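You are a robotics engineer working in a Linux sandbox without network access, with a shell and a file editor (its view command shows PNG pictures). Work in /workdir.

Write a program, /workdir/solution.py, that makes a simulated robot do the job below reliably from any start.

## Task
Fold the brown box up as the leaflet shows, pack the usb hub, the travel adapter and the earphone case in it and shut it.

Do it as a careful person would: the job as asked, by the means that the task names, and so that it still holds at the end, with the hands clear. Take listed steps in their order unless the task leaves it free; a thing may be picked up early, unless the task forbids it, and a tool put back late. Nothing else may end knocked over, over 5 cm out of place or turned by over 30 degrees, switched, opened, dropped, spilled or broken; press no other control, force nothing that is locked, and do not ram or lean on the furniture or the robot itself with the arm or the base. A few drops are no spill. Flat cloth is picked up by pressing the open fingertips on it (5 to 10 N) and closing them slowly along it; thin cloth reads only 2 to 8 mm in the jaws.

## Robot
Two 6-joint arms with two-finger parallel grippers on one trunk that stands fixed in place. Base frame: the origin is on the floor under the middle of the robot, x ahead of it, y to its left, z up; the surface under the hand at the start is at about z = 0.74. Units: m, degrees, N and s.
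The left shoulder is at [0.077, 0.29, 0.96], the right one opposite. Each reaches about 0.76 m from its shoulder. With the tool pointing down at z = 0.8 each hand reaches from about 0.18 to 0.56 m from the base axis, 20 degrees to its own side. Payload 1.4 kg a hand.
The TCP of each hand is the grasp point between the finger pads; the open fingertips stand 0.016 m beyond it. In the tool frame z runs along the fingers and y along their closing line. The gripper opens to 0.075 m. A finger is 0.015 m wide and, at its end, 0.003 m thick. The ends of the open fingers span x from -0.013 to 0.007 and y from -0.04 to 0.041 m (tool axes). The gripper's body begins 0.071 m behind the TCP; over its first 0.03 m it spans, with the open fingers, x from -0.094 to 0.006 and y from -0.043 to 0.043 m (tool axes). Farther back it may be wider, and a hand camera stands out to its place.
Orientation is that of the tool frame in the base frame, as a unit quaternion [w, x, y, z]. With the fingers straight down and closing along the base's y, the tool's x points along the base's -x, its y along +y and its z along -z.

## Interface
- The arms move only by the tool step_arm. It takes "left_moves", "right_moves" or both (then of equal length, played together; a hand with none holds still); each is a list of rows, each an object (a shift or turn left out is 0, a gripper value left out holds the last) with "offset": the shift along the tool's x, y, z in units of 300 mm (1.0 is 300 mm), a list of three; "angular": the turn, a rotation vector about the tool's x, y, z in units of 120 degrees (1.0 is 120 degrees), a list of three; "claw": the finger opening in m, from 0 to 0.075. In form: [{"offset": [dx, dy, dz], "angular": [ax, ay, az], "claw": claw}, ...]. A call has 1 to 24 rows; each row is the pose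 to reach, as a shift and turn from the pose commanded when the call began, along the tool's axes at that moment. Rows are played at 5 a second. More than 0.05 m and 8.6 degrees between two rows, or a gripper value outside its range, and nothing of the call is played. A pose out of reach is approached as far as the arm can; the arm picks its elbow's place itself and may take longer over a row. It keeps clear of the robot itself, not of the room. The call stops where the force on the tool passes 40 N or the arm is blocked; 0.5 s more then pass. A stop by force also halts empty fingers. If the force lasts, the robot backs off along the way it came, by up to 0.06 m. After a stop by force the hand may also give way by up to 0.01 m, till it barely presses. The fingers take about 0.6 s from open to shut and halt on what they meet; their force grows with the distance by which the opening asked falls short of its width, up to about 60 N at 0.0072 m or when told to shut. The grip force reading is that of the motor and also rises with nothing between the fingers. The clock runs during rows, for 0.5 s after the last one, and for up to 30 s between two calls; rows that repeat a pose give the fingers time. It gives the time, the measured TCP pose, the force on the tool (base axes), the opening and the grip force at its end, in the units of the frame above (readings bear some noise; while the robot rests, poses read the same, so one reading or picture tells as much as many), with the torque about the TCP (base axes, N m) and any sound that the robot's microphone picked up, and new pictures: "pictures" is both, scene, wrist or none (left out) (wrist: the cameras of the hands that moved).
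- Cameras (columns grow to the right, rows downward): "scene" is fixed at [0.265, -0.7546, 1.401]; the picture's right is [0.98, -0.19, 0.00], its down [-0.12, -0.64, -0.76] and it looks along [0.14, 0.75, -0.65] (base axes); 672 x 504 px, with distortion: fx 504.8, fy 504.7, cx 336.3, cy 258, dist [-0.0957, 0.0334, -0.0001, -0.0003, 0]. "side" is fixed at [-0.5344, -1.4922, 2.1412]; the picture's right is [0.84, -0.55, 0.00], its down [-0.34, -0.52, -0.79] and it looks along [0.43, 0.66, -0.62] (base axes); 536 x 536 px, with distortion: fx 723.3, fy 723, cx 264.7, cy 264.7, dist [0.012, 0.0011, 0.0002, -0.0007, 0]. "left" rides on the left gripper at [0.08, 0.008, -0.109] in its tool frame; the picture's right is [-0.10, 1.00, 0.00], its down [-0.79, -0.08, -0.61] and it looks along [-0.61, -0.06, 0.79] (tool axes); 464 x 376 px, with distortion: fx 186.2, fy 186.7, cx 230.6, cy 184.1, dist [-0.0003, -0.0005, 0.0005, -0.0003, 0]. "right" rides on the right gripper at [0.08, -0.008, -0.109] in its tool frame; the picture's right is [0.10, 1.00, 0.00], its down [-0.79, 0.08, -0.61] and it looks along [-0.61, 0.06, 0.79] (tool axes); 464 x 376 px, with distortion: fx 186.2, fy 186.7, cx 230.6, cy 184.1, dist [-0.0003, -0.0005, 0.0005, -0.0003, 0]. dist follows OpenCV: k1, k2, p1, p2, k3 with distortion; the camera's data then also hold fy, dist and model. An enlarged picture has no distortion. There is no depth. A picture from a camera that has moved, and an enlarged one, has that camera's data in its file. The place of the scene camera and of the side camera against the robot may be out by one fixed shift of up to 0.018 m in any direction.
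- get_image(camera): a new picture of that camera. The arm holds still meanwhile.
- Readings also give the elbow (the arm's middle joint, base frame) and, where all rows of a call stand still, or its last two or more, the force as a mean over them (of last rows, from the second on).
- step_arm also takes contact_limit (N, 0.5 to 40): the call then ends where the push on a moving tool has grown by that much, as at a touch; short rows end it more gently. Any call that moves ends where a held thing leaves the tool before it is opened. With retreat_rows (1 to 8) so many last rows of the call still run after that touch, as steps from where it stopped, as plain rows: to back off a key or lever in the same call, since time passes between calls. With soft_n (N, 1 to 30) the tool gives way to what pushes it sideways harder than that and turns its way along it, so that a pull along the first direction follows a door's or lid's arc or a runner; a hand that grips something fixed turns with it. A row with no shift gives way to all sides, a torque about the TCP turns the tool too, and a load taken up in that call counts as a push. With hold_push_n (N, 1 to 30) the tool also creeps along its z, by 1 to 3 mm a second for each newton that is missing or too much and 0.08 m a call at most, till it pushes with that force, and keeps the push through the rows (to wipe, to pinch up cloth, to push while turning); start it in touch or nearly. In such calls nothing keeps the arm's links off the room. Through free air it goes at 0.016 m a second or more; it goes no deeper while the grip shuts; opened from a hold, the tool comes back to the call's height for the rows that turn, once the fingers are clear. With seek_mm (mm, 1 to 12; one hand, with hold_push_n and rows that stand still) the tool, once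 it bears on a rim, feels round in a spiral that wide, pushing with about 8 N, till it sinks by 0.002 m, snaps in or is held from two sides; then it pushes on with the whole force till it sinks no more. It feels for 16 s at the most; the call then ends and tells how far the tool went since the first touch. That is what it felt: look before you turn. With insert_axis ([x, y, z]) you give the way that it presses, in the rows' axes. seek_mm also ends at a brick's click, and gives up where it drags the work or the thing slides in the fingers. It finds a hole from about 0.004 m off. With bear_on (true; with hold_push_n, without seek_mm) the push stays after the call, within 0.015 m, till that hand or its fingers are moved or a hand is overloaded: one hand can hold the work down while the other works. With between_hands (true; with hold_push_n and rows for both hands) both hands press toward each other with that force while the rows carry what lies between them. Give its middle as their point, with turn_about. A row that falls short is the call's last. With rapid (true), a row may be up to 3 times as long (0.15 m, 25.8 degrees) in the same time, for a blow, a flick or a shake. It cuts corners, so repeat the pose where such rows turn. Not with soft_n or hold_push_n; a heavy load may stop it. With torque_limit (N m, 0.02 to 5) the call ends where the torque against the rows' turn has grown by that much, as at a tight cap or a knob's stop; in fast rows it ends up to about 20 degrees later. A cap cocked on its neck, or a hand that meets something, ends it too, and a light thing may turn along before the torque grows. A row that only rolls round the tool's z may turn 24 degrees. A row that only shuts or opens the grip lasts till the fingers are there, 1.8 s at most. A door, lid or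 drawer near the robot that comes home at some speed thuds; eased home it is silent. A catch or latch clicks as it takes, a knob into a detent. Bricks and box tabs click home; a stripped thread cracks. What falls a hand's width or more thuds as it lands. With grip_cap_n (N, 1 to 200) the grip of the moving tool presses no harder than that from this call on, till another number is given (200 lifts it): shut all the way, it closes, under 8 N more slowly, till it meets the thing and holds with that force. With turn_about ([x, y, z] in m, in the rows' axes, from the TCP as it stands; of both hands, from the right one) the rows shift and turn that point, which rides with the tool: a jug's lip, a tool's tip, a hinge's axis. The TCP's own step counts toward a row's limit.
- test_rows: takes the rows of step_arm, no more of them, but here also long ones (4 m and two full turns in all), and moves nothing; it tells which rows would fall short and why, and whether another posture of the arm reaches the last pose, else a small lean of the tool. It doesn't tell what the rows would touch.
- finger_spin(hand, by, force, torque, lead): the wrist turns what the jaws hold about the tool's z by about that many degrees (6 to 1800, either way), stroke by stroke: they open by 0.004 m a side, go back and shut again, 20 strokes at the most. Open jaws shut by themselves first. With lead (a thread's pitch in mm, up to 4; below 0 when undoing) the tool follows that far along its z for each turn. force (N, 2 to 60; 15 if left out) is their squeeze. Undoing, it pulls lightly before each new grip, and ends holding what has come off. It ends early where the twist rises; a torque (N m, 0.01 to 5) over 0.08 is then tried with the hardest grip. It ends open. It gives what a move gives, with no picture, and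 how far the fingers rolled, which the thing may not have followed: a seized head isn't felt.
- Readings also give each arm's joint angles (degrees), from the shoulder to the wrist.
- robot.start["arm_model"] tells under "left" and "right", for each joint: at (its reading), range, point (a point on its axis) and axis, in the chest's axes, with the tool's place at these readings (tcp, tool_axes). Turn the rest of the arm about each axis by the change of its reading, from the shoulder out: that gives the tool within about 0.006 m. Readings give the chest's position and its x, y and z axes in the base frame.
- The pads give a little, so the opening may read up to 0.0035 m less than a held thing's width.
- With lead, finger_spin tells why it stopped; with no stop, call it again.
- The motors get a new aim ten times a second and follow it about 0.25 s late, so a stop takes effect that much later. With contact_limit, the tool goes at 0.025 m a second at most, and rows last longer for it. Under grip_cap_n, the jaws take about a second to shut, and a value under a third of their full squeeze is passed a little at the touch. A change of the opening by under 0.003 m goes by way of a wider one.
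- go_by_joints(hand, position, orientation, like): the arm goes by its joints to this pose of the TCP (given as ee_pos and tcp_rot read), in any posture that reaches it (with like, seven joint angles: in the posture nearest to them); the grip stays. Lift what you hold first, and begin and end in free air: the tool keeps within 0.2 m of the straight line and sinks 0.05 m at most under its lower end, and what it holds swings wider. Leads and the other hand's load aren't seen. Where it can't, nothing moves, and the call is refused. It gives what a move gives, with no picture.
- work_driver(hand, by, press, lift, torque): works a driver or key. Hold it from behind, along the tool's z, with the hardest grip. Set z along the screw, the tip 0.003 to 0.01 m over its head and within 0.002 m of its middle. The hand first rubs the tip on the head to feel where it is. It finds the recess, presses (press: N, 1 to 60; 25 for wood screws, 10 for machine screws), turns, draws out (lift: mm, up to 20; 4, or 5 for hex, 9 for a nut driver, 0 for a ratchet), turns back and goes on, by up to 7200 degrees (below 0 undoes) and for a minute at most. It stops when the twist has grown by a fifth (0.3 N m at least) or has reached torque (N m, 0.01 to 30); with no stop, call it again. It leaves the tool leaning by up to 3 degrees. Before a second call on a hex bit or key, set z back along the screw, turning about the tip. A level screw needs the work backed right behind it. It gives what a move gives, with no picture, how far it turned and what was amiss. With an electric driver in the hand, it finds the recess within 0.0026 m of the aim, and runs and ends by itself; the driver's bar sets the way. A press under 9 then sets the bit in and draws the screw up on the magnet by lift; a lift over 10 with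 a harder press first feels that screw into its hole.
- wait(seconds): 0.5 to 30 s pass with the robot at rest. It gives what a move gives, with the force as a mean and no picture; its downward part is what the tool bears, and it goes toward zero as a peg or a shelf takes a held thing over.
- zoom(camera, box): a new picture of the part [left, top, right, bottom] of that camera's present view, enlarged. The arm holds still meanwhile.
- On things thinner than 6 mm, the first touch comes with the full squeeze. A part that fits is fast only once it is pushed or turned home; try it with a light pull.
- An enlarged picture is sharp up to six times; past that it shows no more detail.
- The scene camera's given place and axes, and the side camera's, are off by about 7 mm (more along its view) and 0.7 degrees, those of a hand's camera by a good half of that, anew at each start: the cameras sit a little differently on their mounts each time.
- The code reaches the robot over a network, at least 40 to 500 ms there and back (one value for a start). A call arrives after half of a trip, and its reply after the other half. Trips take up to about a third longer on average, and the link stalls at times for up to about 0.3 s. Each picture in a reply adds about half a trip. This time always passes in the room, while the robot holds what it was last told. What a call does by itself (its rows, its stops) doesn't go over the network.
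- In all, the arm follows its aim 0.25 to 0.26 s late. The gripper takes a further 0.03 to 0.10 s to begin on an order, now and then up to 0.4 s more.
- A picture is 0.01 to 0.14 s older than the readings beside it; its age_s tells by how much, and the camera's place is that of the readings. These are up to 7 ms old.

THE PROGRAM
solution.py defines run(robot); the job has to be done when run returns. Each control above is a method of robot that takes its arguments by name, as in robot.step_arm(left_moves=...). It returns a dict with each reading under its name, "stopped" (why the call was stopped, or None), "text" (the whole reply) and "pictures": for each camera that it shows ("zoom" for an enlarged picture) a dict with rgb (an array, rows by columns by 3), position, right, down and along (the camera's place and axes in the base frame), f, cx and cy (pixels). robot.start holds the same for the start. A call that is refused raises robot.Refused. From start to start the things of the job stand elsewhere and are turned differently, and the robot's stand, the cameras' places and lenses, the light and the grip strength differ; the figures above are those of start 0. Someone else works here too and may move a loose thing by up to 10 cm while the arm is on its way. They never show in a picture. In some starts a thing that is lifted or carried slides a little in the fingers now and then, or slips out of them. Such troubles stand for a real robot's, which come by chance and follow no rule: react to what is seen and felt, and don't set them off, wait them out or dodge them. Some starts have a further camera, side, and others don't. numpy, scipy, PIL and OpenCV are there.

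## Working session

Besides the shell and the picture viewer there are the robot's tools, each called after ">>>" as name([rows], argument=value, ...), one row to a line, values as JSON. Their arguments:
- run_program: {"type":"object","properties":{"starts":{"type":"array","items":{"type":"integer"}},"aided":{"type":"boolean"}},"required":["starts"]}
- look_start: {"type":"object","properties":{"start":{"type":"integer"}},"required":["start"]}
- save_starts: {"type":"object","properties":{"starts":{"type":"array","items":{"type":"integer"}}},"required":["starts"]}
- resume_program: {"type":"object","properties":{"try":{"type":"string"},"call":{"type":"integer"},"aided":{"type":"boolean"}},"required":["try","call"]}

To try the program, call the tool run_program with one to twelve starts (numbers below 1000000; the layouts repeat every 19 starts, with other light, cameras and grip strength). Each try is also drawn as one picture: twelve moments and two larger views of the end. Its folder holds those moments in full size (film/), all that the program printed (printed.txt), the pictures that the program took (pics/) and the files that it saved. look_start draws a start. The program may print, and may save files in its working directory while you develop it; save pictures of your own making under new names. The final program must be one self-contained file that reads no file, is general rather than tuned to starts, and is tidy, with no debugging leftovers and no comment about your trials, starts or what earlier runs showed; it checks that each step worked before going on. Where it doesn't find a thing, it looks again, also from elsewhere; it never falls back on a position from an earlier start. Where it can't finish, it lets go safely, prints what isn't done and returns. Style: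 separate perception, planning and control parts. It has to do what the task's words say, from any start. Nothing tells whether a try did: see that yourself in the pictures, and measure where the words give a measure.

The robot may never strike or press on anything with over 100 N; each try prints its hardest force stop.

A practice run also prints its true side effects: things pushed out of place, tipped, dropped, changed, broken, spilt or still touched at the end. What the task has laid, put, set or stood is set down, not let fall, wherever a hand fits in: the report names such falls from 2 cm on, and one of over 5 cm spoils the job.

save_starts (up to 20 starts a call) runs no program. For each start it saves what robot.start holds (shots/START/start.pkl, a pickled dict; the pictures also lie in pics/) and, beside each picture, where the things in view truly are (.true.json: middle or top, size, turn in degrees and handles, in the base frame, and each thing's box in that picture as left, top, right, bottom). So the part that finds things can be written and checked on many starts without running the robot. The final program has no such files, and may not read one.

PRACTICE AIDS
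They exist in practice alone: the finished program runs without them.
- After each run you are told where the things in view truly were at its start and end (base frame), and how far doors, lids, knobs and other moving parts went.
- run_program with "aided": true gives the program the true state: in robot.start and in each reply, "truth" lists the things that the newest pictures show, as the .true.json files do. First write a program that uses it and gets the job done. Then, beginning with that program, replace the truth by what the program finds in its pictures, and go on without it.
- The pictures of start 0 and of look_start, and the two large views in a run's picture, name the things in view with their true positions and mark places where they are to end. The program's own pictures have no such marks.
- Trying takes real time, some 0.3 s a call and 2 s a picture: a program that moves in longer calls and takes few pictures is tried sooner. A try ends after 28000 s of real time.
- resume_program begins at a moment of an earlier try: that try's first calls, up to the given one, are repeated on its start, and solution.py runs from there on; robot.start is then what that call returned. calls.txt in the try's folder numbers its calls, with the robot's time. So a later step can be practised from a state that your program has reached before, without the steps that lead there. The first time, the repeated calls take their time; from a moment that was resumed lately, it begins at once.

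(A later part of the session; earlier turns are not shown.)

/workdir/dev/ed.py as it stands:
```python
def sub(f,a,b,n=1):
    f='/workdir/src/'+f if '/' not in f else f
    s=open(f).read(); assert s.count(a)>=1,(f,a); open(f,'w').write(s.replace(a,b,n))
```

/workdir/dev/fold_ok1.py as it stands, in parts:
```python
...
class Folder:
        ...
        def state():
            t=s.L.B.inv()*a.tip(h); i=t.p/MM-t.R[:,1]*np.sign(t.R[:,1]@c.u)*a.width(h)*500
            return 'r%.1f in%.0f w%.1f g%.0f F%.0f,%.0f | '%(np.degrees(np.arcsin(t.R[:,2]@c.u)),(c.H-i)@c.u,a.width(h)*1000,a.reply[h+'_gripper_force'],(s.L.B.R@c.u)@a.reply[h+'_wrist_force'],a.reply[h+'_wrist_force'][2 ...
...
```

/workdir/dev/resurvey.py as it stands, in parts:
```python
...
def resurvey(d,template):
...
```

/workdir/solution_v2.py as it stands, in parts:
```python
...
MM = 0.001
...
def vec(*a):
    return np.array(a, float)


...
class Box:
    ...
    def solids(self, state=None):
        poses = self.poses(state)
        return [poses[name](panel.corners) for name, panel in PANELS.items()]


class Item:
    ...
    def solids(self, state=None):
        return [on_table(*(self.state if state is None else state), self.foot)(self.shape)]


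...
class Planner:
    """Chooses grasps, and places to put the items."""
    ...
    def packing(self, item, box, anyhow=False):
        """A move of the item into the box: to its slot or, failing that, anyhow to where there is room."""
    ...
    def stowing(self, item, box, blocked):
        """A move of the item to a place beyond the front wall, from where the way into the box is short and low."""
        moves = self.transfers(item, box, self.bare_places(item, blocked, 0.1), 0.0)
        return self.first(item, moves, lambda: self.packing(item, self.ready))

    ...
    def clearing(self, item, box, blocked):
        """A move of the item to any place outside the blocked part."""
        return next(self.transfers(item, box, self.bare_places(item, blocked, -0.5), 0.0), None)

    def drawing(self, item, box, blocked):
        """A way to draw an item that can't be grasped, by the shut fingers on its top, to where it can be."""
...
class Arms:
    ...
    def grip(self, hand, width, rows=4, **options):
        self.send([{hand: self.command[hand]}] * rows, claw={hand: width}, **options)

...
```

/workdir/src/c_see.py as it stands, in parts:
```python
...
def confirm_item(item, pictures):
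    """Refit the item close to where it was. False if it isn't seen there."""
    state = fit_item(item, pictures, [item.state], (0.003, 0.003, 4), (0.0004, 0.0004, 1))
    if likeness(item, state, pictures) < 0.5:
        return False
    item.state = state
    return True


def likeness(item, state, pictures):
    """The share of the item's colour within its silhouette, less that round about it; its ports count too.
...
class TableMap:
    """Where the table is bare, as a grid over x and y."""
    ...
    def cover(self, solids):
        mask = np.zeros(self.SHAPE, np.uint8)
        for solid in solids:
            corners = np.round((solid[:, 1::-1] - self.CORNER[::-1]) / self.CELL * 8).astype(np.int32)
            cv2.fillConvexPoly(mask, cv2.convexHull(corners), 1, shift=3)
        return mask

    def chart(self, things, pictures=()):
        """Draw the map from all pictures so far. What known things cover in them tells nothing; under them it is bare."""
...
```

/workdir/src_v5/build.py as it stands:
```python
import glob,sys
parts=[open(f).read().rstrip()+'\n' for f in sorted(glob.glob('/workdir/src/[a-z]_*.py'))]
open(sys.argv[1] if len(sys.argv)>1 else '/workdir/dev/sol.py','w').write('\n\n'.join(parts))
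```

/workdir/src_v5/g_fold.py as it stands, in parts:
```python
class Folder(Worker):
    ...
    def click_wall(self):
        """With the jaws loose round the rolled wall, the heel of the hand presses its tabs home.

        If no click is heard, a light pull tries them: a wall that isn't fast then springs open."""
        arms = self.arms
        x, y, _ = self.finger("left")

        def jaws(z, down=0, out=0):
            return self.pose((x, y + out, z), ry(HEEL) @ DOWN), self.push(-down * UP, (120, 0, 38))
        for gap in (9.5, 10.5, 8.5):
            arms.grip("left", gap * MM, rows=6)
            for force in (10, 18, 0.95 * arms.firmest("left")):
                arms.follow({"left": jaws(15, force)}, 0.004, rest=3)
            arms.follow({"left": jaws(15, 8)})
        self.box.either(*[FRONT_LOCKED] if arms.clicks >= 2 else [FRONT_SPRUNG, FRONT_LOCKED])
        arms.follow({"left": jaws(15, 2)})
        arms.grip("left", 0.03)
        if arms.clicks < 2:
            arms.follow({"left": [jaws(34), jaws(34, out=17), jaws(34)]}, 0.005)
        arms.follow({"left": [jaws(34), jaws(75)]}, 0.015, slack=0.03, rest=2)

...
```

View /workdir/dev/v.png

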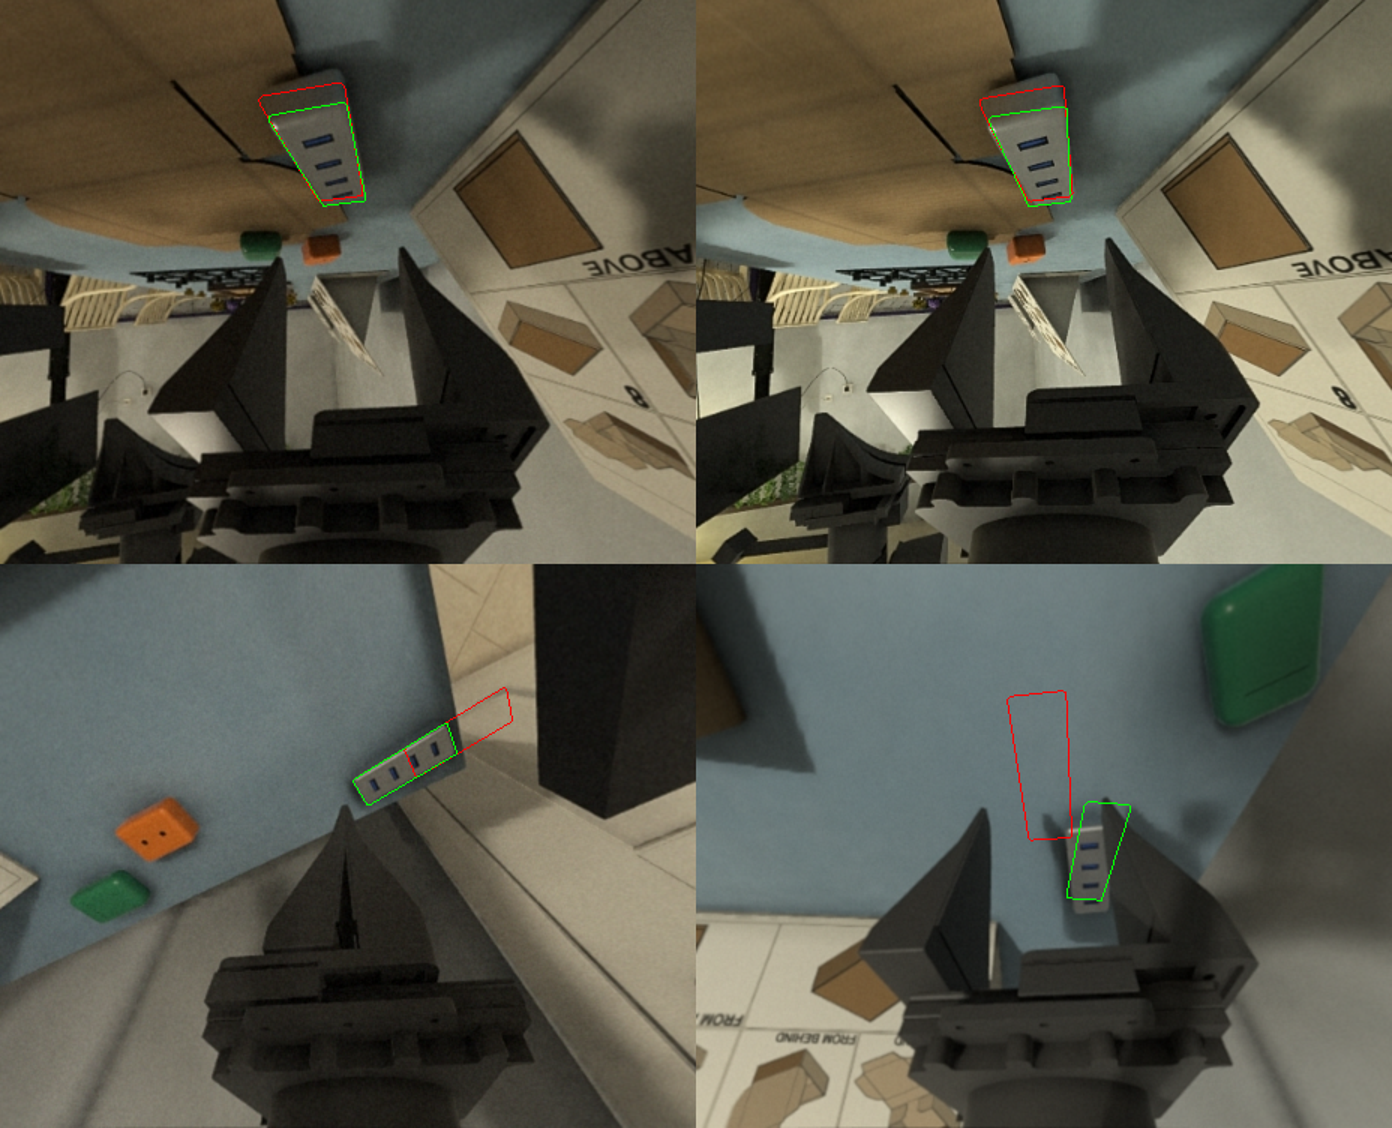

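```bash
cd /workdir; cat > /tmp/edit4.py <<'E'
import sys; sys.path.insert(0,'/workdir/dev')
from ed import sub
sub('c_see.py','''    if likeness(item, state, pictures) < 0.5:
''','''    if np.linalg.norm(state[:2] - item.state[:2]) > 0.015 or likeness(item, state, pictures) < 0.5:
''')
sub('g_fold.py','''        for gap in (9.5, 10.5, 8.5):
            arms.grip("left", gap * MM, rows=6)
''','''        for gap, once_fast in ((9.5, 9.5), (10.5, 10.5), (8.5, 11.8)):
            arms.grip("left", (once_fast if arms.clicks >= 2 else gap) * MM, rows=6)
''')
E
python /tmp/edit4.py && python src/build.py && cat > /tmp/rv.py <<'E'
import sys; sys.path.insert(0,'/workdir/dev')
from resurvey import *
job,pics,ok=resurvey('/workdir/runs/104_start67','/workdir/runs/105_start67/at_25.pkl'); hub,ad,case=job.items; good=hub.state.copy()
hub.state=vec(.6328,.1629,166); job.table=TableMap(); job.table.chart([job.box]+job.items,pics)
job.planner=plan=Planner(job.arms.model,job.table,job.items,job.station); box=plan.ready
ad.state=vec(.411,.086,90); case.state=vec(.348,.081,0)
def test(tag):
    blocked=cv2.dilate(job.table.cover(box.solids()),np.ones((33,33)))
    print(tag,[bool(w) for w in (plan.packing(hub,box),plan.packing(hub,box,True),plan.stowing(hub,box,blocked),plan.clearing(hub,box,blocked),plan.drawing(hub,box,blocked))])
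test('misfit'); hub.state=good; test('found again, old map'); job.table.chart([hub]); test('found again, new map')
E
python /tmp/rv.py; python dev/t_conf.py | grep -v '\[\]'; python src/build.py /workdir/solution_v3.py; python -m pyflakes solution_v3.py 2>&1 | head; awk 'length>130' solution_v3.py | head; diff solution_v2.py solution_v3.py | grep -c '^[<>]'
```

```text
misfit [False, False, False, False, True]
found again, old map [False, False, True, True, False]
found again, new map [False, False, True, True, True]
101_start19 14 ['tra@624 old True new False']
101_start21 8 ['tra@49 old True new False']
101_start26 17 ['survey 1 [array([  0.5,  -0.1, 126. ]), array([  0.5,  -0.1, 127.2])]']
101_start33 35 ['usb@29 d 9/1', 'ear@95 old True new False']
103_start49 22 ['usb@706 old True new False', 'usb@716 d 53/0']
103_start52 24 ['usb@29 d 10/1', 'ear@737 old True new False', 'ear@739 old True new False']
103_start54 25 ['ear@728 old True new False', 'ear@730 old True new False', 'survey 1 [array([  0.5,  -0. , 172.8]), array([  0.5,  -0. , 357. ])]']
103_start57 25 ['tra@674 old True new False', 'tra@676 old True new False']
103_start60 19 ['tra@755 old True new False', 'tra@762 old True new False', 'tra@764 old True new False', 'ear@811 old True new False']
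python3.13: No module named pyflakes
161
```

```bash
cd /workdir; cp solution_v3.py solution.py; cp -r src src_v6; python - <<'E'
import ast,re,builtins
s=open('solution.py').read(); t=ast.parse(s)
defs=[n.name for n in ast.walk(t) if isinstance(n,(ast.FunctionDef,ast.ClassDef))]
print('unused',[d for d in defs if len(re.findall(r'\b%s\b'%d,s))<2])
bound={n.id for n in ast.walk(t) if isinstance(n,ast.Name) and not isinstance(n.ctx,ast.Load)}|set(defs)|{a.arg for a in ast.walk(t) if isinstance(a,ast.arg)}|{(a.asname or a.name) for a in ast.walk(t) if isinstance(a,ast.alias)}|set(dir(builtins))|{h.name for h in ast.walk(t) if isinstance(h,ast.ExceptHandler)}
print('undefined',{n.id for n in ast.walk(t) if isinstance(n,ast.Name)}-bound)
print(re.findall(r'table\.(?:add|finish|bare|other)\b',s), 'open(' in s)
E
diff solution_v2.py solution.py | grep '^>' | cut -c3- | sed -n 1,140p
```

```text
unused ['__mul__', '__call__']
undefined set()
[] False
    The part that shows its colour is given by the rounding of its corners and its insets at some heights.
    A row of dark blue ports may run along its top."""
    def __init__(self, name, colour, size, rounding, insets, ports=()):
        self.name, self.colour, self.size, self.ports = name, colour, vec(*size), vec(*ports) * MM
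ITEMS = [("usb hub", "grey", (95, 32, 18), 3, {16: 0.5, 18: 1}, (-31, -10.3, 10.3, 31)),
        self.warm = warm
def port_contrast(item, states, pictures):
    """How clearly, up to 1, the item's ports show as dark blue spots in each of these states."""
    x, y, turn = np.atleast_2d(states).T[..., None]
    along = (item.ports + np.diff(item.ports).mean() * vec(0, -0.5, 0.5)[:, None]).ravel()
    points = np.dstack(np.broadcast_arrays(x + along * np.cos(np.radians(turn)), y + along * np.sin(np.radians(turn)),
                                           TABLE_Z + item.foot + item.size[2] * MM))
    total, weights = 0, 20
        camera = picture.camera
        clear, warm, light = (sample(image, picture.pixels(points, camera)).reshape(len(x), 3, -1)
                              for image in (picture.clear.view(np.uint8), picture.warm, picture.light))
        dips = np.minimum(*(level[:, 1:].min(1) - level[:, 0] for level in (warm, np.log(light + 2))))
        weight = clear.all(1) / ((points[:, :1] - camera.p) ** 2).sum(2)
        total, weights = total + (weight * np.clip(dips / 0.2, -1, 1)).sum(1), weights + weight.sum(1)
    return total / weights


def fit_item(item, pictures, starts, steps, least, scale=1.0, keep=3):
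    """The item's best state near the best of these ones: by its silhouette, and then by its ports too."""
    against = [c for c in ("table", "card", "grey", "orange", "green") if c != item.colour]
    cover = overlap(item, pictures, item.colour, against, scale)

    def with_ports(state):
        return cover(state) * (1 + max(0.0, port_contrast(item, state, pictures)[0]))
    starts = sorted(starts, key=cover)[-keep:]
    fits = [climb(cover, start, steps, least) for start in starts]
    if len(item.ports):
        fits = [climb(with_ports, start, steps, least) for start in starts + [fit[0] for fit in fits]]
    return max(fits, key=lambda fit: fit[1])[0]


def patch_places(pictures, masks, height, least, most, apart):
    """Where the patches of these masks lie, at that height, whose area is within these bounds."""
    places = []
    for picture, mask in zip(pictures, masks):
        _, _, stats, middles = cv2.connectedComponentsWithStats(mask)
        camera, spots = picture.camera, picture.ground(middles[1:], height)
        areas = stats[1:, cv2.CC_STAT_AREA] * ((spots - camera.p) @ camera.R[:, 2] / picture.focal[0] / MM) ** 2
        for area, spot in zip(areas, spots[:, :2]):
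            if (least < area < most and 0.15 < spot[0] < 0.72 and abs(spot[1]) < 0.58
                    and all(np.linalg.norm(spot - other) > apart for other in places)):
                places.append(spot)
    return places


def port_rows(item, pictures):
    """The few states of the item in which its ports best fall on blue spots within its colour."""
    spots = [p.filled(item.colour) & p.masks["table"] for p in pictures] if len(item.ports) else []
    states = [np.r_[spot, turn] - rz(turn) @ vec(port, 0, 0)
              for spot in patch_places(pictures, spots, item.size[2] * MM, 10, 200, 0.005)[:300]
              for turn in range(0, 180, 8) for port in item.ports]
    return [states[i] for i in np.argsort(-port_contrast(item, states, pictures))[:3]] if states else []


def find_item(item, pictures, floor):
    """Fit the item to the patches of its colour; floor(x, y) tells what it stands on. True if it is there."""
    patches = [cv2.morphologyEx(p.filled(item.colour), cv2.MORPH_OPEN, np.ones((5, 5))) for p in pictures]
    area, found, foot = item.size[0] * item.size[1], [], item.foot
    seeds = [[np.r_[spot, turn] for turn in range(0, 180, 30)]
             for spot in patch_places(pictures, patches, item.shape[:, 2].mean(), 0.2 * area, 4 * area, 0.025)]
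    for starts in seeds + [[state] for state in port_rows(item, pictures)]:
        item.foot = floor(*starts[0][:2])
        state = fit_item(item, pictures, starts, (0.008, 0.008, 12), (0.002, 0.002, 3), 0.5, 1)
        shown = max(sample(p.clear.view(np.uint8), p.pixels(np.array(item.solids(state)), p.camera)).mean() for p in pictures)
        found.append((likeness(item, state, pictures) - 0.3 * (1 - shown), state))
    starts = [state + (0, 0, turn) for turn in ((0,) if len(item.ports) else (0, 60, 120))]
    item.state = fit_item(item, pictures, starts, (0.002, 0.002, 10), (0.0004, 0.0004, 1))
    state = fit_item(item, pictures, [item.state], (0.003, 0.003, 4), (0.0004, 0.0004, 1))
    if np.linalg.norm(state[:2] - item.state[:2]) > 0.015 or likeness(item, state, pictures) < 0.5:
    """The share of the item's colour within its silhouette, less that round about it; its ports count too.
    Paper beside a grey item is the brighter of the two."""
    inside, around = np.zeros((2, 2))
        for total, part, has in ((inside, body > 0, mine), (around, ring, alike)):
    ports = np.clip(port_contrast(item, state, pictures)[0] - 0.35, -0.35, 0.25) if len(item.ports) else 0
    return inside[0] / (inside[1] + 30) - around[0] / (around[1] + 1) + ports
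        self.views, self.known = [], []
    def chart(self, things, pictures=()):
        """Draw the map from all pictures so far. What known things cover in them tells nothing; under them it is bare."""
        self.views += [(picture, picture.camera) for picture in pictures]
        self.known += [solid for thing in things for solid in thing.solids()]
        bare, other = np.zeros((2, *self.SHAPE))
        for picture, camera in self.views:
            covered = cv2.dilate(picture.draw(self.known, camera), np.ones((9, 9))) > 0
            table = picture.masks["table"] & ~(cv2.dilate(picture.lines.view(np.uint8), np.ones((3, 3))) > 0)
            at, rays = picture.pixels(self.points, camera), self.points - camera.p
            weight = (rays @ camera.R[:, 2] > 0.03) * np.abs(rays[..., 2]) / np.linalg.norm(rays, axis=-1) ** 3
            bare += weight * sample((table & ~covered).astype(np.float32), at)
            other += weight * sample((picture.clear & ~table & ~covered).astype(np.float32), at)
        under = cv2.dilate(self.cover(self.known), np.ones((17, 17))) > 0
        taken = ~np.where(bare + other > 0.5, bare > 0.6 * other, under)
        self.table.chart([self.box] + self.items, pictures)
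    def review(self, items):
        """Look anew at items that there seems no way to take, and see that they don't count as obstacles themselves."""
        for item in items:
            self.find(item)
        self.table.chart(items)

        for gap, once_fast in ((9.5, 9.5), (10.5, 10.5), (8.5, 11.8)):
            arms.grip("left", (once_fast if arms.clicks >= 2 else gap) * MM, rows=6)
            self.review(in_way)
                self.review(todo)
```

>>> run_program(starts=[86,76,77,79,80,82,88,89,81,90,93,105])

```text
start 86: the program ran to its end; ended at 1497 s after 708 calls; force stops 1, the hardest at 40 N; side effects: none; picture: runs/106_start86/film.png
truly, at the start (base frame, m): brown box middle [0.4, 0.048, 0.741], turned -162.0 degrees; usb hub middle [0.598, 0.205, 0.749], turned 95.0 degrees; brown box inside top [0.401, 0.046, 0.743], turned -162.0 degrees; travel adapter middle [0.577, 0.111, 0.754], turned 100.0 degrees; earphone case middle [0.59, -0.058, 0.754], turned -165.0 degrees; brown box right back ear middle [0.333, -0.091, 0.741], turned to 0.0 degrees (shut 90.0, open 0.0); brown box right side middle [0.298, 0.015, 0.741], turned to 0.0 degrees (shut 90.0, open 0.0); brown box right front ear middle [0.264, 0.122, 0.741], turned to -0.0 degrees (shut 90.0, open 0.0); brown box inner wall middle [0.349, 0.21, 0.742], turned to -0.0 degrees (shut 90.0, open 0.0); brown box wall top middle [0.357, 0.182, 0.742], turned to -0.0 degrees (shut 90.0, open 0.0); brown box front wall middle [0.366, 0.155, 0.742], turned to -0.0 degrees (shut 90.0, open 0.0); brown box right lid wing middle [0.376, -0.193, 0.741], turned to 0.0 degrees (shut 90.0, open 0.0); brown box back wall middle [0.435, -0.059, 0.741], turned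 to -0.0 degrees (shut 90.0, open 0.0); brown box left front ear middle [0.468, 0.188, 0.741], turned to 0.0 degrees (shut 90.0, open 0.0); brown box lid middle [0.467, -0.161, 0.741], turned to 0.0 degrees (shut 90.0, open 0.0); brown box left side middle [0.502, 0.081, 0.741], turned to -0.0 degrees (shut 90.0, open 0.0)
truly, at the end (base frame, m): brown box middle [0.385, 0.062, 0.741], turned 178.0 degrees; usb hub middle [0.382, 0.028, 0.752], turned 177.0 degrees; brown box inside top [0.385, 0.061, 0.743], turned 178.0 degrees; travel adapter middle [0.413, 0.086, 0.757], turned -2.0 degrees; earphone case middle [0.347, 0.09, 0.755], turned 177.0 degrees; brown box wall top middle [0.389, 0.146, 0.793], turned to 86.3 degrees (shut 90.0, open 0.0); brown box right front ear middle [0.337, 0.148, 0.767], turned to 89.6 degrees (shut 90.0, open 0.0); lattice grid middle [0.412, -0.395, 0.749], turned 0.0 degrees; brown box front wall middle [0.389, 0.149, 0.767], turned to 89.5 degrees (shut 90.0, open 0.0); brown box inner wall middle [0.389, 0.142, 0.768], turned to 92.9 degrees (shut 90.0, open 0.0); brown box lid flap middle [0.389, 0.137, 0.765], turned to 85.1 degrees (shut 90.0, open 0.0); brown box left front ear middle [0.441, 0.143, 0.767], turned to 89.6 degrees (shut 90.0, open 0.0); brown box right side middle [0.304, 0.066, 0.767], turned to 89.7 degrees (shut 90.0, open 0.0); brown box right lid wing middle [0.308, 0.061, 0.769], turned to 88.0 degrees (shut 90.0, open 0.0); brown box lid middle [0.385, 0.055, 0.789], turned to 94.6 degrees (shut 90.0, open 0.0); brown box right back ear middle [0.329, -0.019, 0.767], turned to 89.6 degrees (shut 90.0, open 0.0)
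truly, parts that move: brown box right back ear turns from 90 (shut) to 0 (open) degrees: 0 at the start, -25.6 to 157 on the way, 89.6 at the end; brown box right side turns from 90 (shut) to 0 (open) degrees: 0 at the start, 0 to 145.5 on the way, 89.7 at the end; brown box right front ear turns from 90 (shut) to 0 (open) degrees: -0 at the start, -25.7 to 148.3 on the way, 89.6 at the end; brown box inner wall turns from 90 (shut) to 0 (open) degrees: -0 at the start, -0.1 to 137.8 on the way, 92.9 at the end; brown box wall top turns from 90 (shut) to 0 (open) degrees: -0 at the start, -0 to 88.4 on the way, 86.3 at the end; brown box front wall turns from 90 (shut) to 0 (open) degrees: -0 at the start, -0.2 to 90.6 on the way, 89.5 at the end; brown box right lid wing turns from 90 (shut) to 0 (open) degrees: 0 at the start, 0 to 148.5 on the way, 88 at the end; brown box back wall turns from 90 (shut) to 0 (open) degrees: -0 at the start, -0.3 to 90.5 on the way, 87.7 at the end
The box is folded, packed and shut.

start 76: the program ran to its end; ended at 1405 s after 665 calls; force stops 0; side effects: none; picture: runs/106_start76/film.png
truly, at the start (base frame, m): brown box middle [0.357, -0.037, 0.741], turned 174.0 degrees; usb hub middle [0.577, 0.141, 0.749], turned -31.0 degrees; brown box inside top [0.357, -0.039, 0.743], turned 174.0 degrees; travel adapter middle [0.551, -0.027, 0.754], turned 99.0 degrees; earphone case middle [0.551, -0.166, 0.752], turned 84.0 degrees; brown box right front ear middle [0.262, 0.085, 0.741], turned to -0.0 degrees (shut 90.0, open 0.0); brown box back wall middle [0.346, -0.149, 0.741], turned to -0.0 degrees (shut 90.0, open 0.0); brown box right back ear middle [0.239, -0.138, 0.741], turned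 to 0.0 degrees (shut 90.0, open 0.0); brown box right side middle [0.25, -0.027, 0.741], turned to -0.0 degrees (shut 90.0, open 0.0); brown box front wall middle [0.368, 0.074, 0.741], turned to -0.0 degrees (shut 90.0, open 0.0); brown box right lid wing middle [0.238, -0.249, 0.741], turned to 0.0 degrees (shut 90.0, open 0.0); brown box lid middle [0.335, -0.256, 0.741], turned to 0.0 degrees (shut 90.0, open 0.0); brown box wall top middle [0.371, 0.103, 0.741], turned to -0.0 degrees (shut 90.0, open 0.0); brown box inner wall middle [0.374, 0.131, 0.741], turned to -0.0 degrees (shut 90.0, open 0.0); brown box left back ear middle [0.452, -0.159, 0.741], turned to 0.0 degrees (shut 90.0, open 0.0); brown box left lid wing middle [0.431, -0.269, 0.741], turned to 0.0 degrees (shut 90.0, open 0.0)
truly, at the end (base frame, m): brown box middle [0.387, 0.025, 0.741], turned 179.0 degrees; usb hub middle [0.381, -0.012, 0.752], turned -2.0 degrees; brown box inside top [0.387, 0.023, 0.743], turned 179.0 degrees; travel adapter middle [0.418, 0.054, 0.757], turned 88.0 degrees; earphone case middle [0.352, 0.049, 0.755], turned 179.0 degrees; brown box wall top middle [0.388, 0.109, 0.793], turned to 87.1 degrees (shut 90.0, open 0.0); brown box right front ear middle [0.336, 0.109, 0.767], turned to 89.6 degrees (shut 90.0, open 0.0); brown box front wall middle [0.388, 0.112, 0.767], turned to 89.5 degrees (shut 90.0, open 0.0); brown box inner wall middle [0.388, 0.105, 0.768], turned to 92.2 degrees (shut 90.0, open 0.0); brown box lid flap middle [0.388, 0.1, 0.766], turned to 85.3 degrees (shut 90.0, open 0.0); brown box left front ear middle [0.441, 0.108, 0.767], turned to 89.6 degrees (shut 90.0, open 0.0); brown box right back ear middle [0.333, -0.057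, 0.767], turned to 89.6 degrees (shut 90.0, open 0.0); door lever middle [0.089, 0.514, 1.021], turned to -0.0 degrees (shut 0.0, open 40.0); brown box back wall middle [0.386, -0.063, 0.767], turned to 87.7 degrees (shut 90.0, open 0.0); brown box right side middle [0.305, 0.026, 0.767], turned to 89.6 degrees (shut 90.0, open 0.0); brown box left back ear middle [0.439, -0.059, 0.767], turned to 89.6 degrees (shut 90.0, open 0.0)
truly, parts that move: brown box right front ear turns from 90 (shut) to 0 (open) degrees: -0 at the start, -27.8 to 145.6 on the way, 89.6 at the end; brown box back wall turns from 90 (shut) to 0 (open) degrees: -0 at the start, -0.2 to 90.5 on the way, 87.7 at the end; brown box right back ear turns from 90 (shut) to 0 (open) degrees: 0 at the start, -27.8 to 158.1 on the way, 89.6 at the end; brown box right side turns from 90 (shut) to 0 (open) degrees: -0 at the start, -0 to 146.3 on the way, 89.6 at the end; brown box front wall turns from 90 (shut) to 0 (open) degrees: -0 at the start, -0.4 to 90.6 on the way, 89.5 at the end; brown box right lid wing turns from 90 (shut) to 0 (open) degrees: 0 at the start, 0 to 157 on the way, 89.9 at the end; brown box lid turns from 90 (shut) to 0 (open) degrees: 0 at the start, -1.9 to 94.4 on the way, 94.4 at the end; brown box wall top turns from 90 (shut) to 0 (open) degrees: -0 at the start, -0.7 to 89.5 on the way, 87.1 at the end
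The box is folded, packed and shut.

start 77: the program ran to its end; ended at 1417 s after 662 calls; force stops 1, the hardest at 40 N; side effects: none; picture: runs/106_start77/film.png
truly, at the start (base frame, m): brown box middle [0.357, -0.096, 0.741], turned -175.0 degrees; usb hub middle [0.551, 0.055, 0.749], turned 100.0 degrees; brown box inside top [0.357, -0.098, 0.743], turned -175.0 degrees; travel adapter middle [0.583, 0.181, 0.754], turned -69.0 degrees; earphone case middle [0.557, -0.272, 0.752], turned 179.0 degrees; brown box right side middle [0.25, -0.105, 0.741], turned to -0.0 degrees (shut 90.0, open 0.0); brown box right back ear middle [0.259, -0.216, 0.741], turned to 0.0 degrees (shut 90.0, open 0.0); brown box back wall middle [0.366, -0.208, 0.741], turned to -0.0 degrees (shut 90.0, open 0.0); door lever middle [0.089, 0.514, 1.021], turned to -0.0 degrees (shut 0.0, open 40.0); brown box right front ear middle [0.241, 0.008, 0.741], turned to -0.0 degrees (shut 90.0, open 0.0); brown box front wall middle [0.348, 0.016, 0.741], turned to -0.0 degrees (shut 90.0, open 0.0); brown box left side middle [0.464, -0.087, 0.741], turned to -0.0 degrees (shut 90.0, open 0.0); brown box left back ear middle [0.473, -0.199, 0.741], turned to 0.0 degrees (shut 90.0, open 0.0); brown box right lid wing middle [0.278, -0.326, 0.741], turned to 0.0 degrees (shut 90.0, open 0.0); brown box lid middle [0.375, -0.314, 0.741], turned to 0.0 degrees (shut 90.0, open 0.0); brown box wall top middle [0.345, 0.045, 0.741], turned to -0.0 degrees (shut 90.0, open 0.0)
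truly, at the end (base frame, m): brown box middle [0.396, 0.028, 0.741], turned 176.0 degrees; usb hub middle [0.388, -0.008, 0.752], turned 175.0 degrees; brown box inside top [0.396, 0.026, 0.743], turned 176.0 degrees; travel adapter middle [0.43, 0.053, 0.757], turned -4.0 degrees; earphone case middle [0.36, 0.055, 0.755], turned 175.0 degrees; brown box wall top middle [0.402, 0.111, 0.793], turned to 87.8 degrees (shut 90.0, open 0.0); brown box right front ear middle [0.349, 0.115, 0.767], turned to 89.6 degrees (shut 90.0, open 0.0); brown box front wall middle [0.402, 0.114, 0.767], turned to 89.4 degrees (shut 90.0, open 0.0); brown box inner wall middle [0.401, 0.107, 0.768], turned to 91.5 degrees (shut 90.0, open 0.0); brown box lid flap middle [0.401, 0.103, 0.766], turned to 85.3 degrees (shut 90.0, open 0.0); brown box left front ear middle [0.454, 0.107, 0.767], turned to 89.6 degrees (shut 90.0, open 0.0); door lever middle [0.089, 0.514, 1.021], turned to -0.0 degrees (shut 0.0, open 40.0); brown box right back ear middle [0.337, -0.052, 0.767], turned to 89.6 degrees (shut 90.0, open 0.0); brown box right side middle [0.314, 0.033, 0.767], turned to 89.6 degrees (shut 90.0, open 0.0); brown box back wall middle [0.39, -0.06, 0.767], turned to 87.7 degrees (shut 90.0, open 0.0); brown box right lid wing middle [0.318, 0.029, 0.77], turned to 88.6 degrees (shut 90.0, open 0.0)
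truly, parts that move: brown box right side turns from 90 (shut) to 0 (open) degrees: -0 at the start, -0 to 144.3 on the way, 89.6 at the end; brown box right back ear turns from 90 (shut) to 0 (open) degrees: 0 at the start, -22.1 to 156.9 on the way, 89.6 at the end; brown box back wall turns from 90 (shut) to 0 (open) degrees: -0 at the start, -0.7 to 90.5 on the way, 87.7 at the end; door lever turns from 0 (shut) to 40 (open) degrees: -0 at the start, -0 to -0 on the way, -0 at the end; brown box right front ear turns from 90 (shut) to 0 (open) degrees: -0 at the start, -22.2 to 147.2 on the way, 89.6 at the end; brown box front wall turns from 90 (shut) to 0 (open) degrees: -0 at the start, -0.3 to 90.6 on the way, 89.4 at the end; brown box left side turns from 90 (shut) to 0 (open) degrees: -0 at the start, -0.1 to 142.4 on the way, 89.6 at the end; brown box left back ear turns from 90 (shut) to 0 (open) degrees: 0 at the start, -17.1 to 156.3 on the way, 89.6 at the end
The box is folded, packed and shut.

start 79: the program ran to its end; ended at 1801 s after 739 calls; force stops 0; side effects: none; picture: runs/106_start79/film.png
truly, at the start (base frame, m): brown box middle [0.379, 0.28, 0.742], turned -178.0 degrees; usb hub middle [0.511, 0.24, 0.752], turned -107.0 degrees; brown box inside top [0.379, 0.279, 0.743], turned -178.0 degrees; travel adapter middle [0.526, 0.134, 0.756], turned -147.0 degrees; earphone case middle [0.533, 0.007, 0.752], turned -94.0 degrees; brown box right side middle [0.272, 0.276, 0.742], turned to 0.0 degrees (shut 90.0, open 0.0); lattice grid middle [0.362, -0.395, 0.749], turned 0.0 degrees; brown box right back ear middle [0.277, 0.164, 0.741], turned to 0.0 degrees (shut 90.0, open 0.0); brown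 box back wall middle [0.384, 0.168, 0.742], turned to 0.0 degrees (shut 90.0, open 0.0); brown box right front ear middle [0.268, 0.388, 0.742], turned to -0.0 degrees (shut 90.0, open 0.0); brown box front wall middle [0.375, 0.392, 0.742], turned to -0.0 degrees (shut 90.0, open 0.0); brown box wall top middle [0.374, 0.421, 0.742], turned to -0.0 degrees (shut 90.0, open 0.0); brown box left side middle [0.487, 0.285, 0.741], turned to -0.0 degrees (shut 90.0, open 0.0); brown box inner wall middle [0.373, 0.45, 0.742], turned to -0.0 degrees (shut 90.0, open 0.0); brown box right lid wing middle [0.292, 0.054, 0.741], turned to 0.0 degrees (shut 90.0, open 0.0); brown box left back ear middle [0.491, 0.173, 0.741], turned to -0.0 degrees (shut 90.0, open 0.0)
truly, at the end (base frame, m): brown box middle [0.392, 0.065, 0.741], turned 180.0 degrees; brown box inside top [0.392, 0.064, 0.743], turned 180.0 degrees; travel adapter middle [0.423, 0.092, 0.757], turned 180.0 degrees; earphone case middle [0.359, 0.089, 0.755], turned 179.0 degrees; brown box wall top middle [0.392, 0.149, 0.793], turned to 88.1 degrees (shut 90.0, open 0.0); lattice grid middle [0.362, -0.395, 0.749], turned 0.0 degrees; brown box right front ear middle [0.339, 0.149, 0.767], turned to 89.6 degrees (shut 90.0, open 0.0); brown box front wall middle [0.392, 0.152, 0.767], turned to 89.4 degrees (shut 90.0, open 0.0); brown box inner wall middle [0.392, 0.145, 0.768], turned to 91.2 degrees (shut 90.0, open 0.0); brown box lid flap middle [0.392, 0.14, 0.766], turned to 85.3 degrees (shut 90.0, open 0.0); brown box left front ear middle [0.444, 0.149, 0.767], turned to 89.6 degrees (shut 90.0, open 0.0); brown box right side middle [0.31, 0.066, 0.767], turned to 89.6 degrees (shut 90.0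, open 0.0); brown box right lid wing middle [0.314, 0.061, 0.77], turned to 89.3 degrees (shut 90.0, open 0.0); brown box lid middle [0.392, 0.058, 0.79], turned to 94.4 degrees (shut 90.0, open 0.0); brown box left lid wing middle [0.468, 0.061, 0.77], turned to 90.2 degrees (shut 90.0, open 0.0); brown box left side middle [0.473, 0.065, 0.767], turned to 89.6 degrees (shut 90.0, open 0.0)
truly, parts that move: brown box right side turns from 90 (shut) to 0 (open) degrees: 0 at the start, 0 to 144.4 on the way, 89.6 at the end; brown box right back ear turns from 90 (shut) to 0 (open) degrees: 0 at the start, -22.6 to 157.2 on the way, 91 at the end; brown box back wall turns from 90 (shut) to 0 (open) degrees: 0 at the start, -0.4 to 90.5 on the way, 87.7 at the end; brown box right front ear turns from 90 (shut) to 0 (open) degrees: -0 at the start, -22.7 to 147.9 on the way, 89.6 at the end; brown box front wall turns from 90 (shut) to 0 (open) degrees: -0 at the start, -0.6 to 90.6 on the way, 89.4 at the end; brown box wall top turns from 90 (shut) to 0 (open) degrees: -0 at the start, -0.2 to 89.7 on the way, 88.1 at the end; brown box left side turns from 90 (shut) to 0 (open) degrees: -0 at the start, -0.1 to 143.3 on the way, 89.6 at the end; brown box inner wall turns from 90 (shut) to 0 (open) degrees: -0 at the start, -0 to 129.5 on the way, 91.2 at the end
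The box is folded, packed and shut.

start 80: the program ran to its end; ended at 1715 s after 729 calls; force stops 0; side effects: none; picture: runs/106_start80/film.png
truly, at the start (base frame, m): brown box middle [0.392, 0.022, 0.741], turned -174.0 degrees; usb hub middle [0.598, 0.122, 0.749], turned 83.0 degrees; brown box inside top [0.392, 0.02, 0.743], turned -174.0 degrees; travel adapter middle [0.613, -0.211, 0.754], turned 64.0 degrees; earphone case middle [0.594, -0.066, 0.752], turned -91.0 degrees; brown box right back ear middle [0.298, -0.101, 0.741], turned to 0.0 degrees (shut 90.0, open 0.0); brown box right front ear middle [0.273, 0.122, 0.741], turned to -0.0 degrees (shut 90.0, open 0.0); brown box right lid wing middle [0.32, -0.21, 0.741], turned to 0.0 degrees (shut 90.0, open 0.0); brown box back wall middle [0.405, -0.09, 0.741], turned to -0.0 degrees (shut 90.0, open 0.0); brown box right side middle [0.286, 0.01, 0.741], turned to -0.0 degrees (shut 90.0, open 0.0); brown box lid middle [0.416, -0.196, 0.741], turned to 0.0 degrees (shut 90.0, open 0.0); brown box front wall middle [0.38, 0.133, 0.741], turned to -0.0 degrees (shut 90.0, open 0.0); brown box wall top middle [0.377, 0.162, 0.741], turned to -0.0 degrees (shut 90.0, open 0.0); brown box inner wall middle [0.373, 0.19, 0.741], turned to -0.0 degrees (shut 90.0, open 0.0); brown box left back ear middle [0.511, -0.078, 0.741], turned to 0.0 degrees (shut 90.0, open 0.0); brown box lid flap middle [0.428, -0.298, 0.741], turned to 0.0 degrees (shut 90.0, open 0.0)
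truly, at the end (base frame, m): brown box middle [0.406, 0.051, 0.741], turned 179.0 degrees; usb hub middle [0.397, 0.017, 0.752], turned 179.0 degrees; brown box inside top [0.406, 0.05, 0.743], turned 179.0 degrees; travel adapter middle [0.434, 0.085, 0.757], turned -91.0 degrees; earphone case middle [0.372, 0.076, 0.755], turned -2.0 degrees; brown box wall top middle [0.407, 0.135, 0.793], turned to 86.8 degrees (shut 90.0, open 0.0); brown box right front ear middle [0.354, 0.135, 0.767], turned to 89.6 degrees (shut 90.0, open 0.0); brown box front wall middle [0.407, 0.138, 0.767], turned to 89.4 degrees (shut 90.0, open 0.0); brown box inner wall middle [0.406, 0.131, 0.768], turned to 92.4 degrees (shut 90.0, open 0.0); brown box lid flap middle [0.406, 0.127, 0.765], turned to 85.5 degrees (shut 90.0, open 0.0); lattice grid middle [0.412, -0.445, 0.749], turned 0.0 degrees; brown box left front ear middle [0.459, 0.134, 0.767], turned to 89.6 degrees (shut 90.0, open 0.0); brown box right side middle [0.324, 0.052, 0.767], turned to 89.7 degrees (shut 90.0, open 0.0); brown box right lid wing middle [0.329, 0.048, 0.769], turned to 89.9 degrees (shut 90.0, open 0.0); brown box lid middle [0.406, 0.045, 0.789], turned to 94.3 degrees (shut 90.0, open 0.0); brown box back wall middle [0.405, -0.036, 0.767], turned to 88.0 degrees (shut 90.0, open 0.0)
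truly, parts that move: brown box right back ear turns from 90 (shut) to 0 (open) degrees: 0 at the start, -21.9 to 156.1 on the way, 90.4 at the end; brown box right front ear turns from 90 (shut) to 0 (open) degrees: -0 at the start, -21.9 to 150.8 on the way, 89.6 at the end; brown box right lid wing turns from 90 (shut) to 0 (open) degrees: 0 at the start, 0 to 158.7 on the way, 89.9 at the end; brown box back wall turns from 90 (shut) to 0 (open) degrees: -0 at the start, -1.1 to 90.5 on the way, 88 at the end; brown box right side turns from 90 (shut) to 0 (open) degrees: -0 at the start, -0 to 144.2 on the way, 89.7 at the end; brown box lid turns from 90 (shut) to 0 (open) degrees: 0 at the start, -0.6 to 94.3 on the way, 94.3 at the end; brown box front wall turns from 90 (shut) to 0 (open) degrees: -0 at the start, -0.2 to 90.6 on the way, 89.4 at the end; brown box wall top turns from 90 (shut) to 0 (open) degrees: -0 at the start, -0 to 88.9 on the way, 86.8 at the end
The box is folded, packed and shut.

start 82: the program ran to its end; ended at 1245 s after 593 calls; force stops 0; side effects: none; picture: runs/106_start82/film.png
truly, at the start (base frame, m): brown box middle [0.304, 0.0, 0.741], turned -157.0 degrees; usb hub middle [0.51, 0.148, 0.749], turned 61.0 degrees; brown box inside top [0.304, -0.001, 0.743], turned -157.0 degrees; travel adapter middle [0.516, 0.047, 0.754], turned 24.0 degrees; earphone case middle [0.594, -0.173, 0.752], turned 66.0 degrees; brown box lid middle [0.388, -0.202, 0.741], turned to 0.0 degrees (shut 90.0, open 0.0); brown box back wall middle [0.347, -0.103, 0.741], turned to -0.0 degrees (shut 90.0, open 0.0); brown box right lid wing middle [0.3, -0.242, 0.741], turned to 0.0 degrees (shut 90.0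, open 0.0); brown box right back ear middle [0.248, -0.144, 0.741], turned to 0.0 degrees (shut 90.0, open 0.0); brown box left lid wing middle [0.479, -0.168, 0.741], turned to 0.0 degrees (shut 90.0, open 0.0); brown box left back ear middle [0.445, -0.061, 0.741], turned to 0.0 degrees (shut 90.0, open 0.0); brown box left front ear middle [0.359, 0.145, 0.741], turned to -0.0 degrees (shut 90.0, open 0.0); brown box wall top middle [0.249, 0.13, 0.741], turned to -0.0 degrees (shut 90.0, open 0.0); brown box lid flap middle [0.428, -0.296, 0.741], turned to 0.0 degrees (shut 90.0, open 0.0); brown box inner wall middle [0.238, 0.157, 0.741], turned to 0.0 degrees (shut 90.0, open 0.0); brown box front wall middle [0.26, 0.104, 0.741], turned to -0.0 degrees (shut 90.0, open 0.0)
truly, at the end (base frame, m): brown box middle [0.398, 0.031, 0.741], turned 180.0 degrees; usb hub middle [0.498, 0.331, 0.749], turned 2.0 degrees; brown box inside top [0.398, 0.03, 0.743], turned 180.0 degrees; travel adapter middle [0.357, 0.332, 0.754], turned 0.0 degrees; earphone case middle [0.482, 0.422, 0.752], turned 1.0 degrees; brown box lid flap middle [0.397, -0.29, 0.742], turned to 0.1 degrees (shut 90.0, open 0.0); brown box right lid wing middle [0.301, -0.191, 0.742], turned to 0.1 degrees (shut 90.0, open 0.0); brown box inner wall middle [0.398, 0.17, 0.777], turned to 86.6 degrees (shut 90.0, open 0.0); lattice grid middle [0.362, -0.445, 0.749], turned 0.0 degrees; brown box lid middle [0.398, -0.188, 0.741], turned to -0.0 degrees (shut 90.0, open 0.0); brown box right front ear middle [0.341, 0.129, 0.768], turned to 60.9 degrees (shut 90.0, open 0.0); brown box wall top middle [0.398, 0.172, 0.752], turned to 2.8 degrees (shut 90.0, open 0.0); brown box front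 wall middle [0.398, 0.143, 0.746], turned to 10.5 degrees (shut 90.0, open 0.0); brown box left front ear middle [0.452, 0.118, 0.769], turned to 83.6 degrees (shut 90.0, open 0.0); brown box left lid wing middle [0.494, -0.191, 0.742], turned to 0.2 degrees (shut 90.0, open 0.0); brown box right back ear middle [0.343, -0.05, 0.769], turned to 92.8 degrees (shut 90.0, open 0.0)
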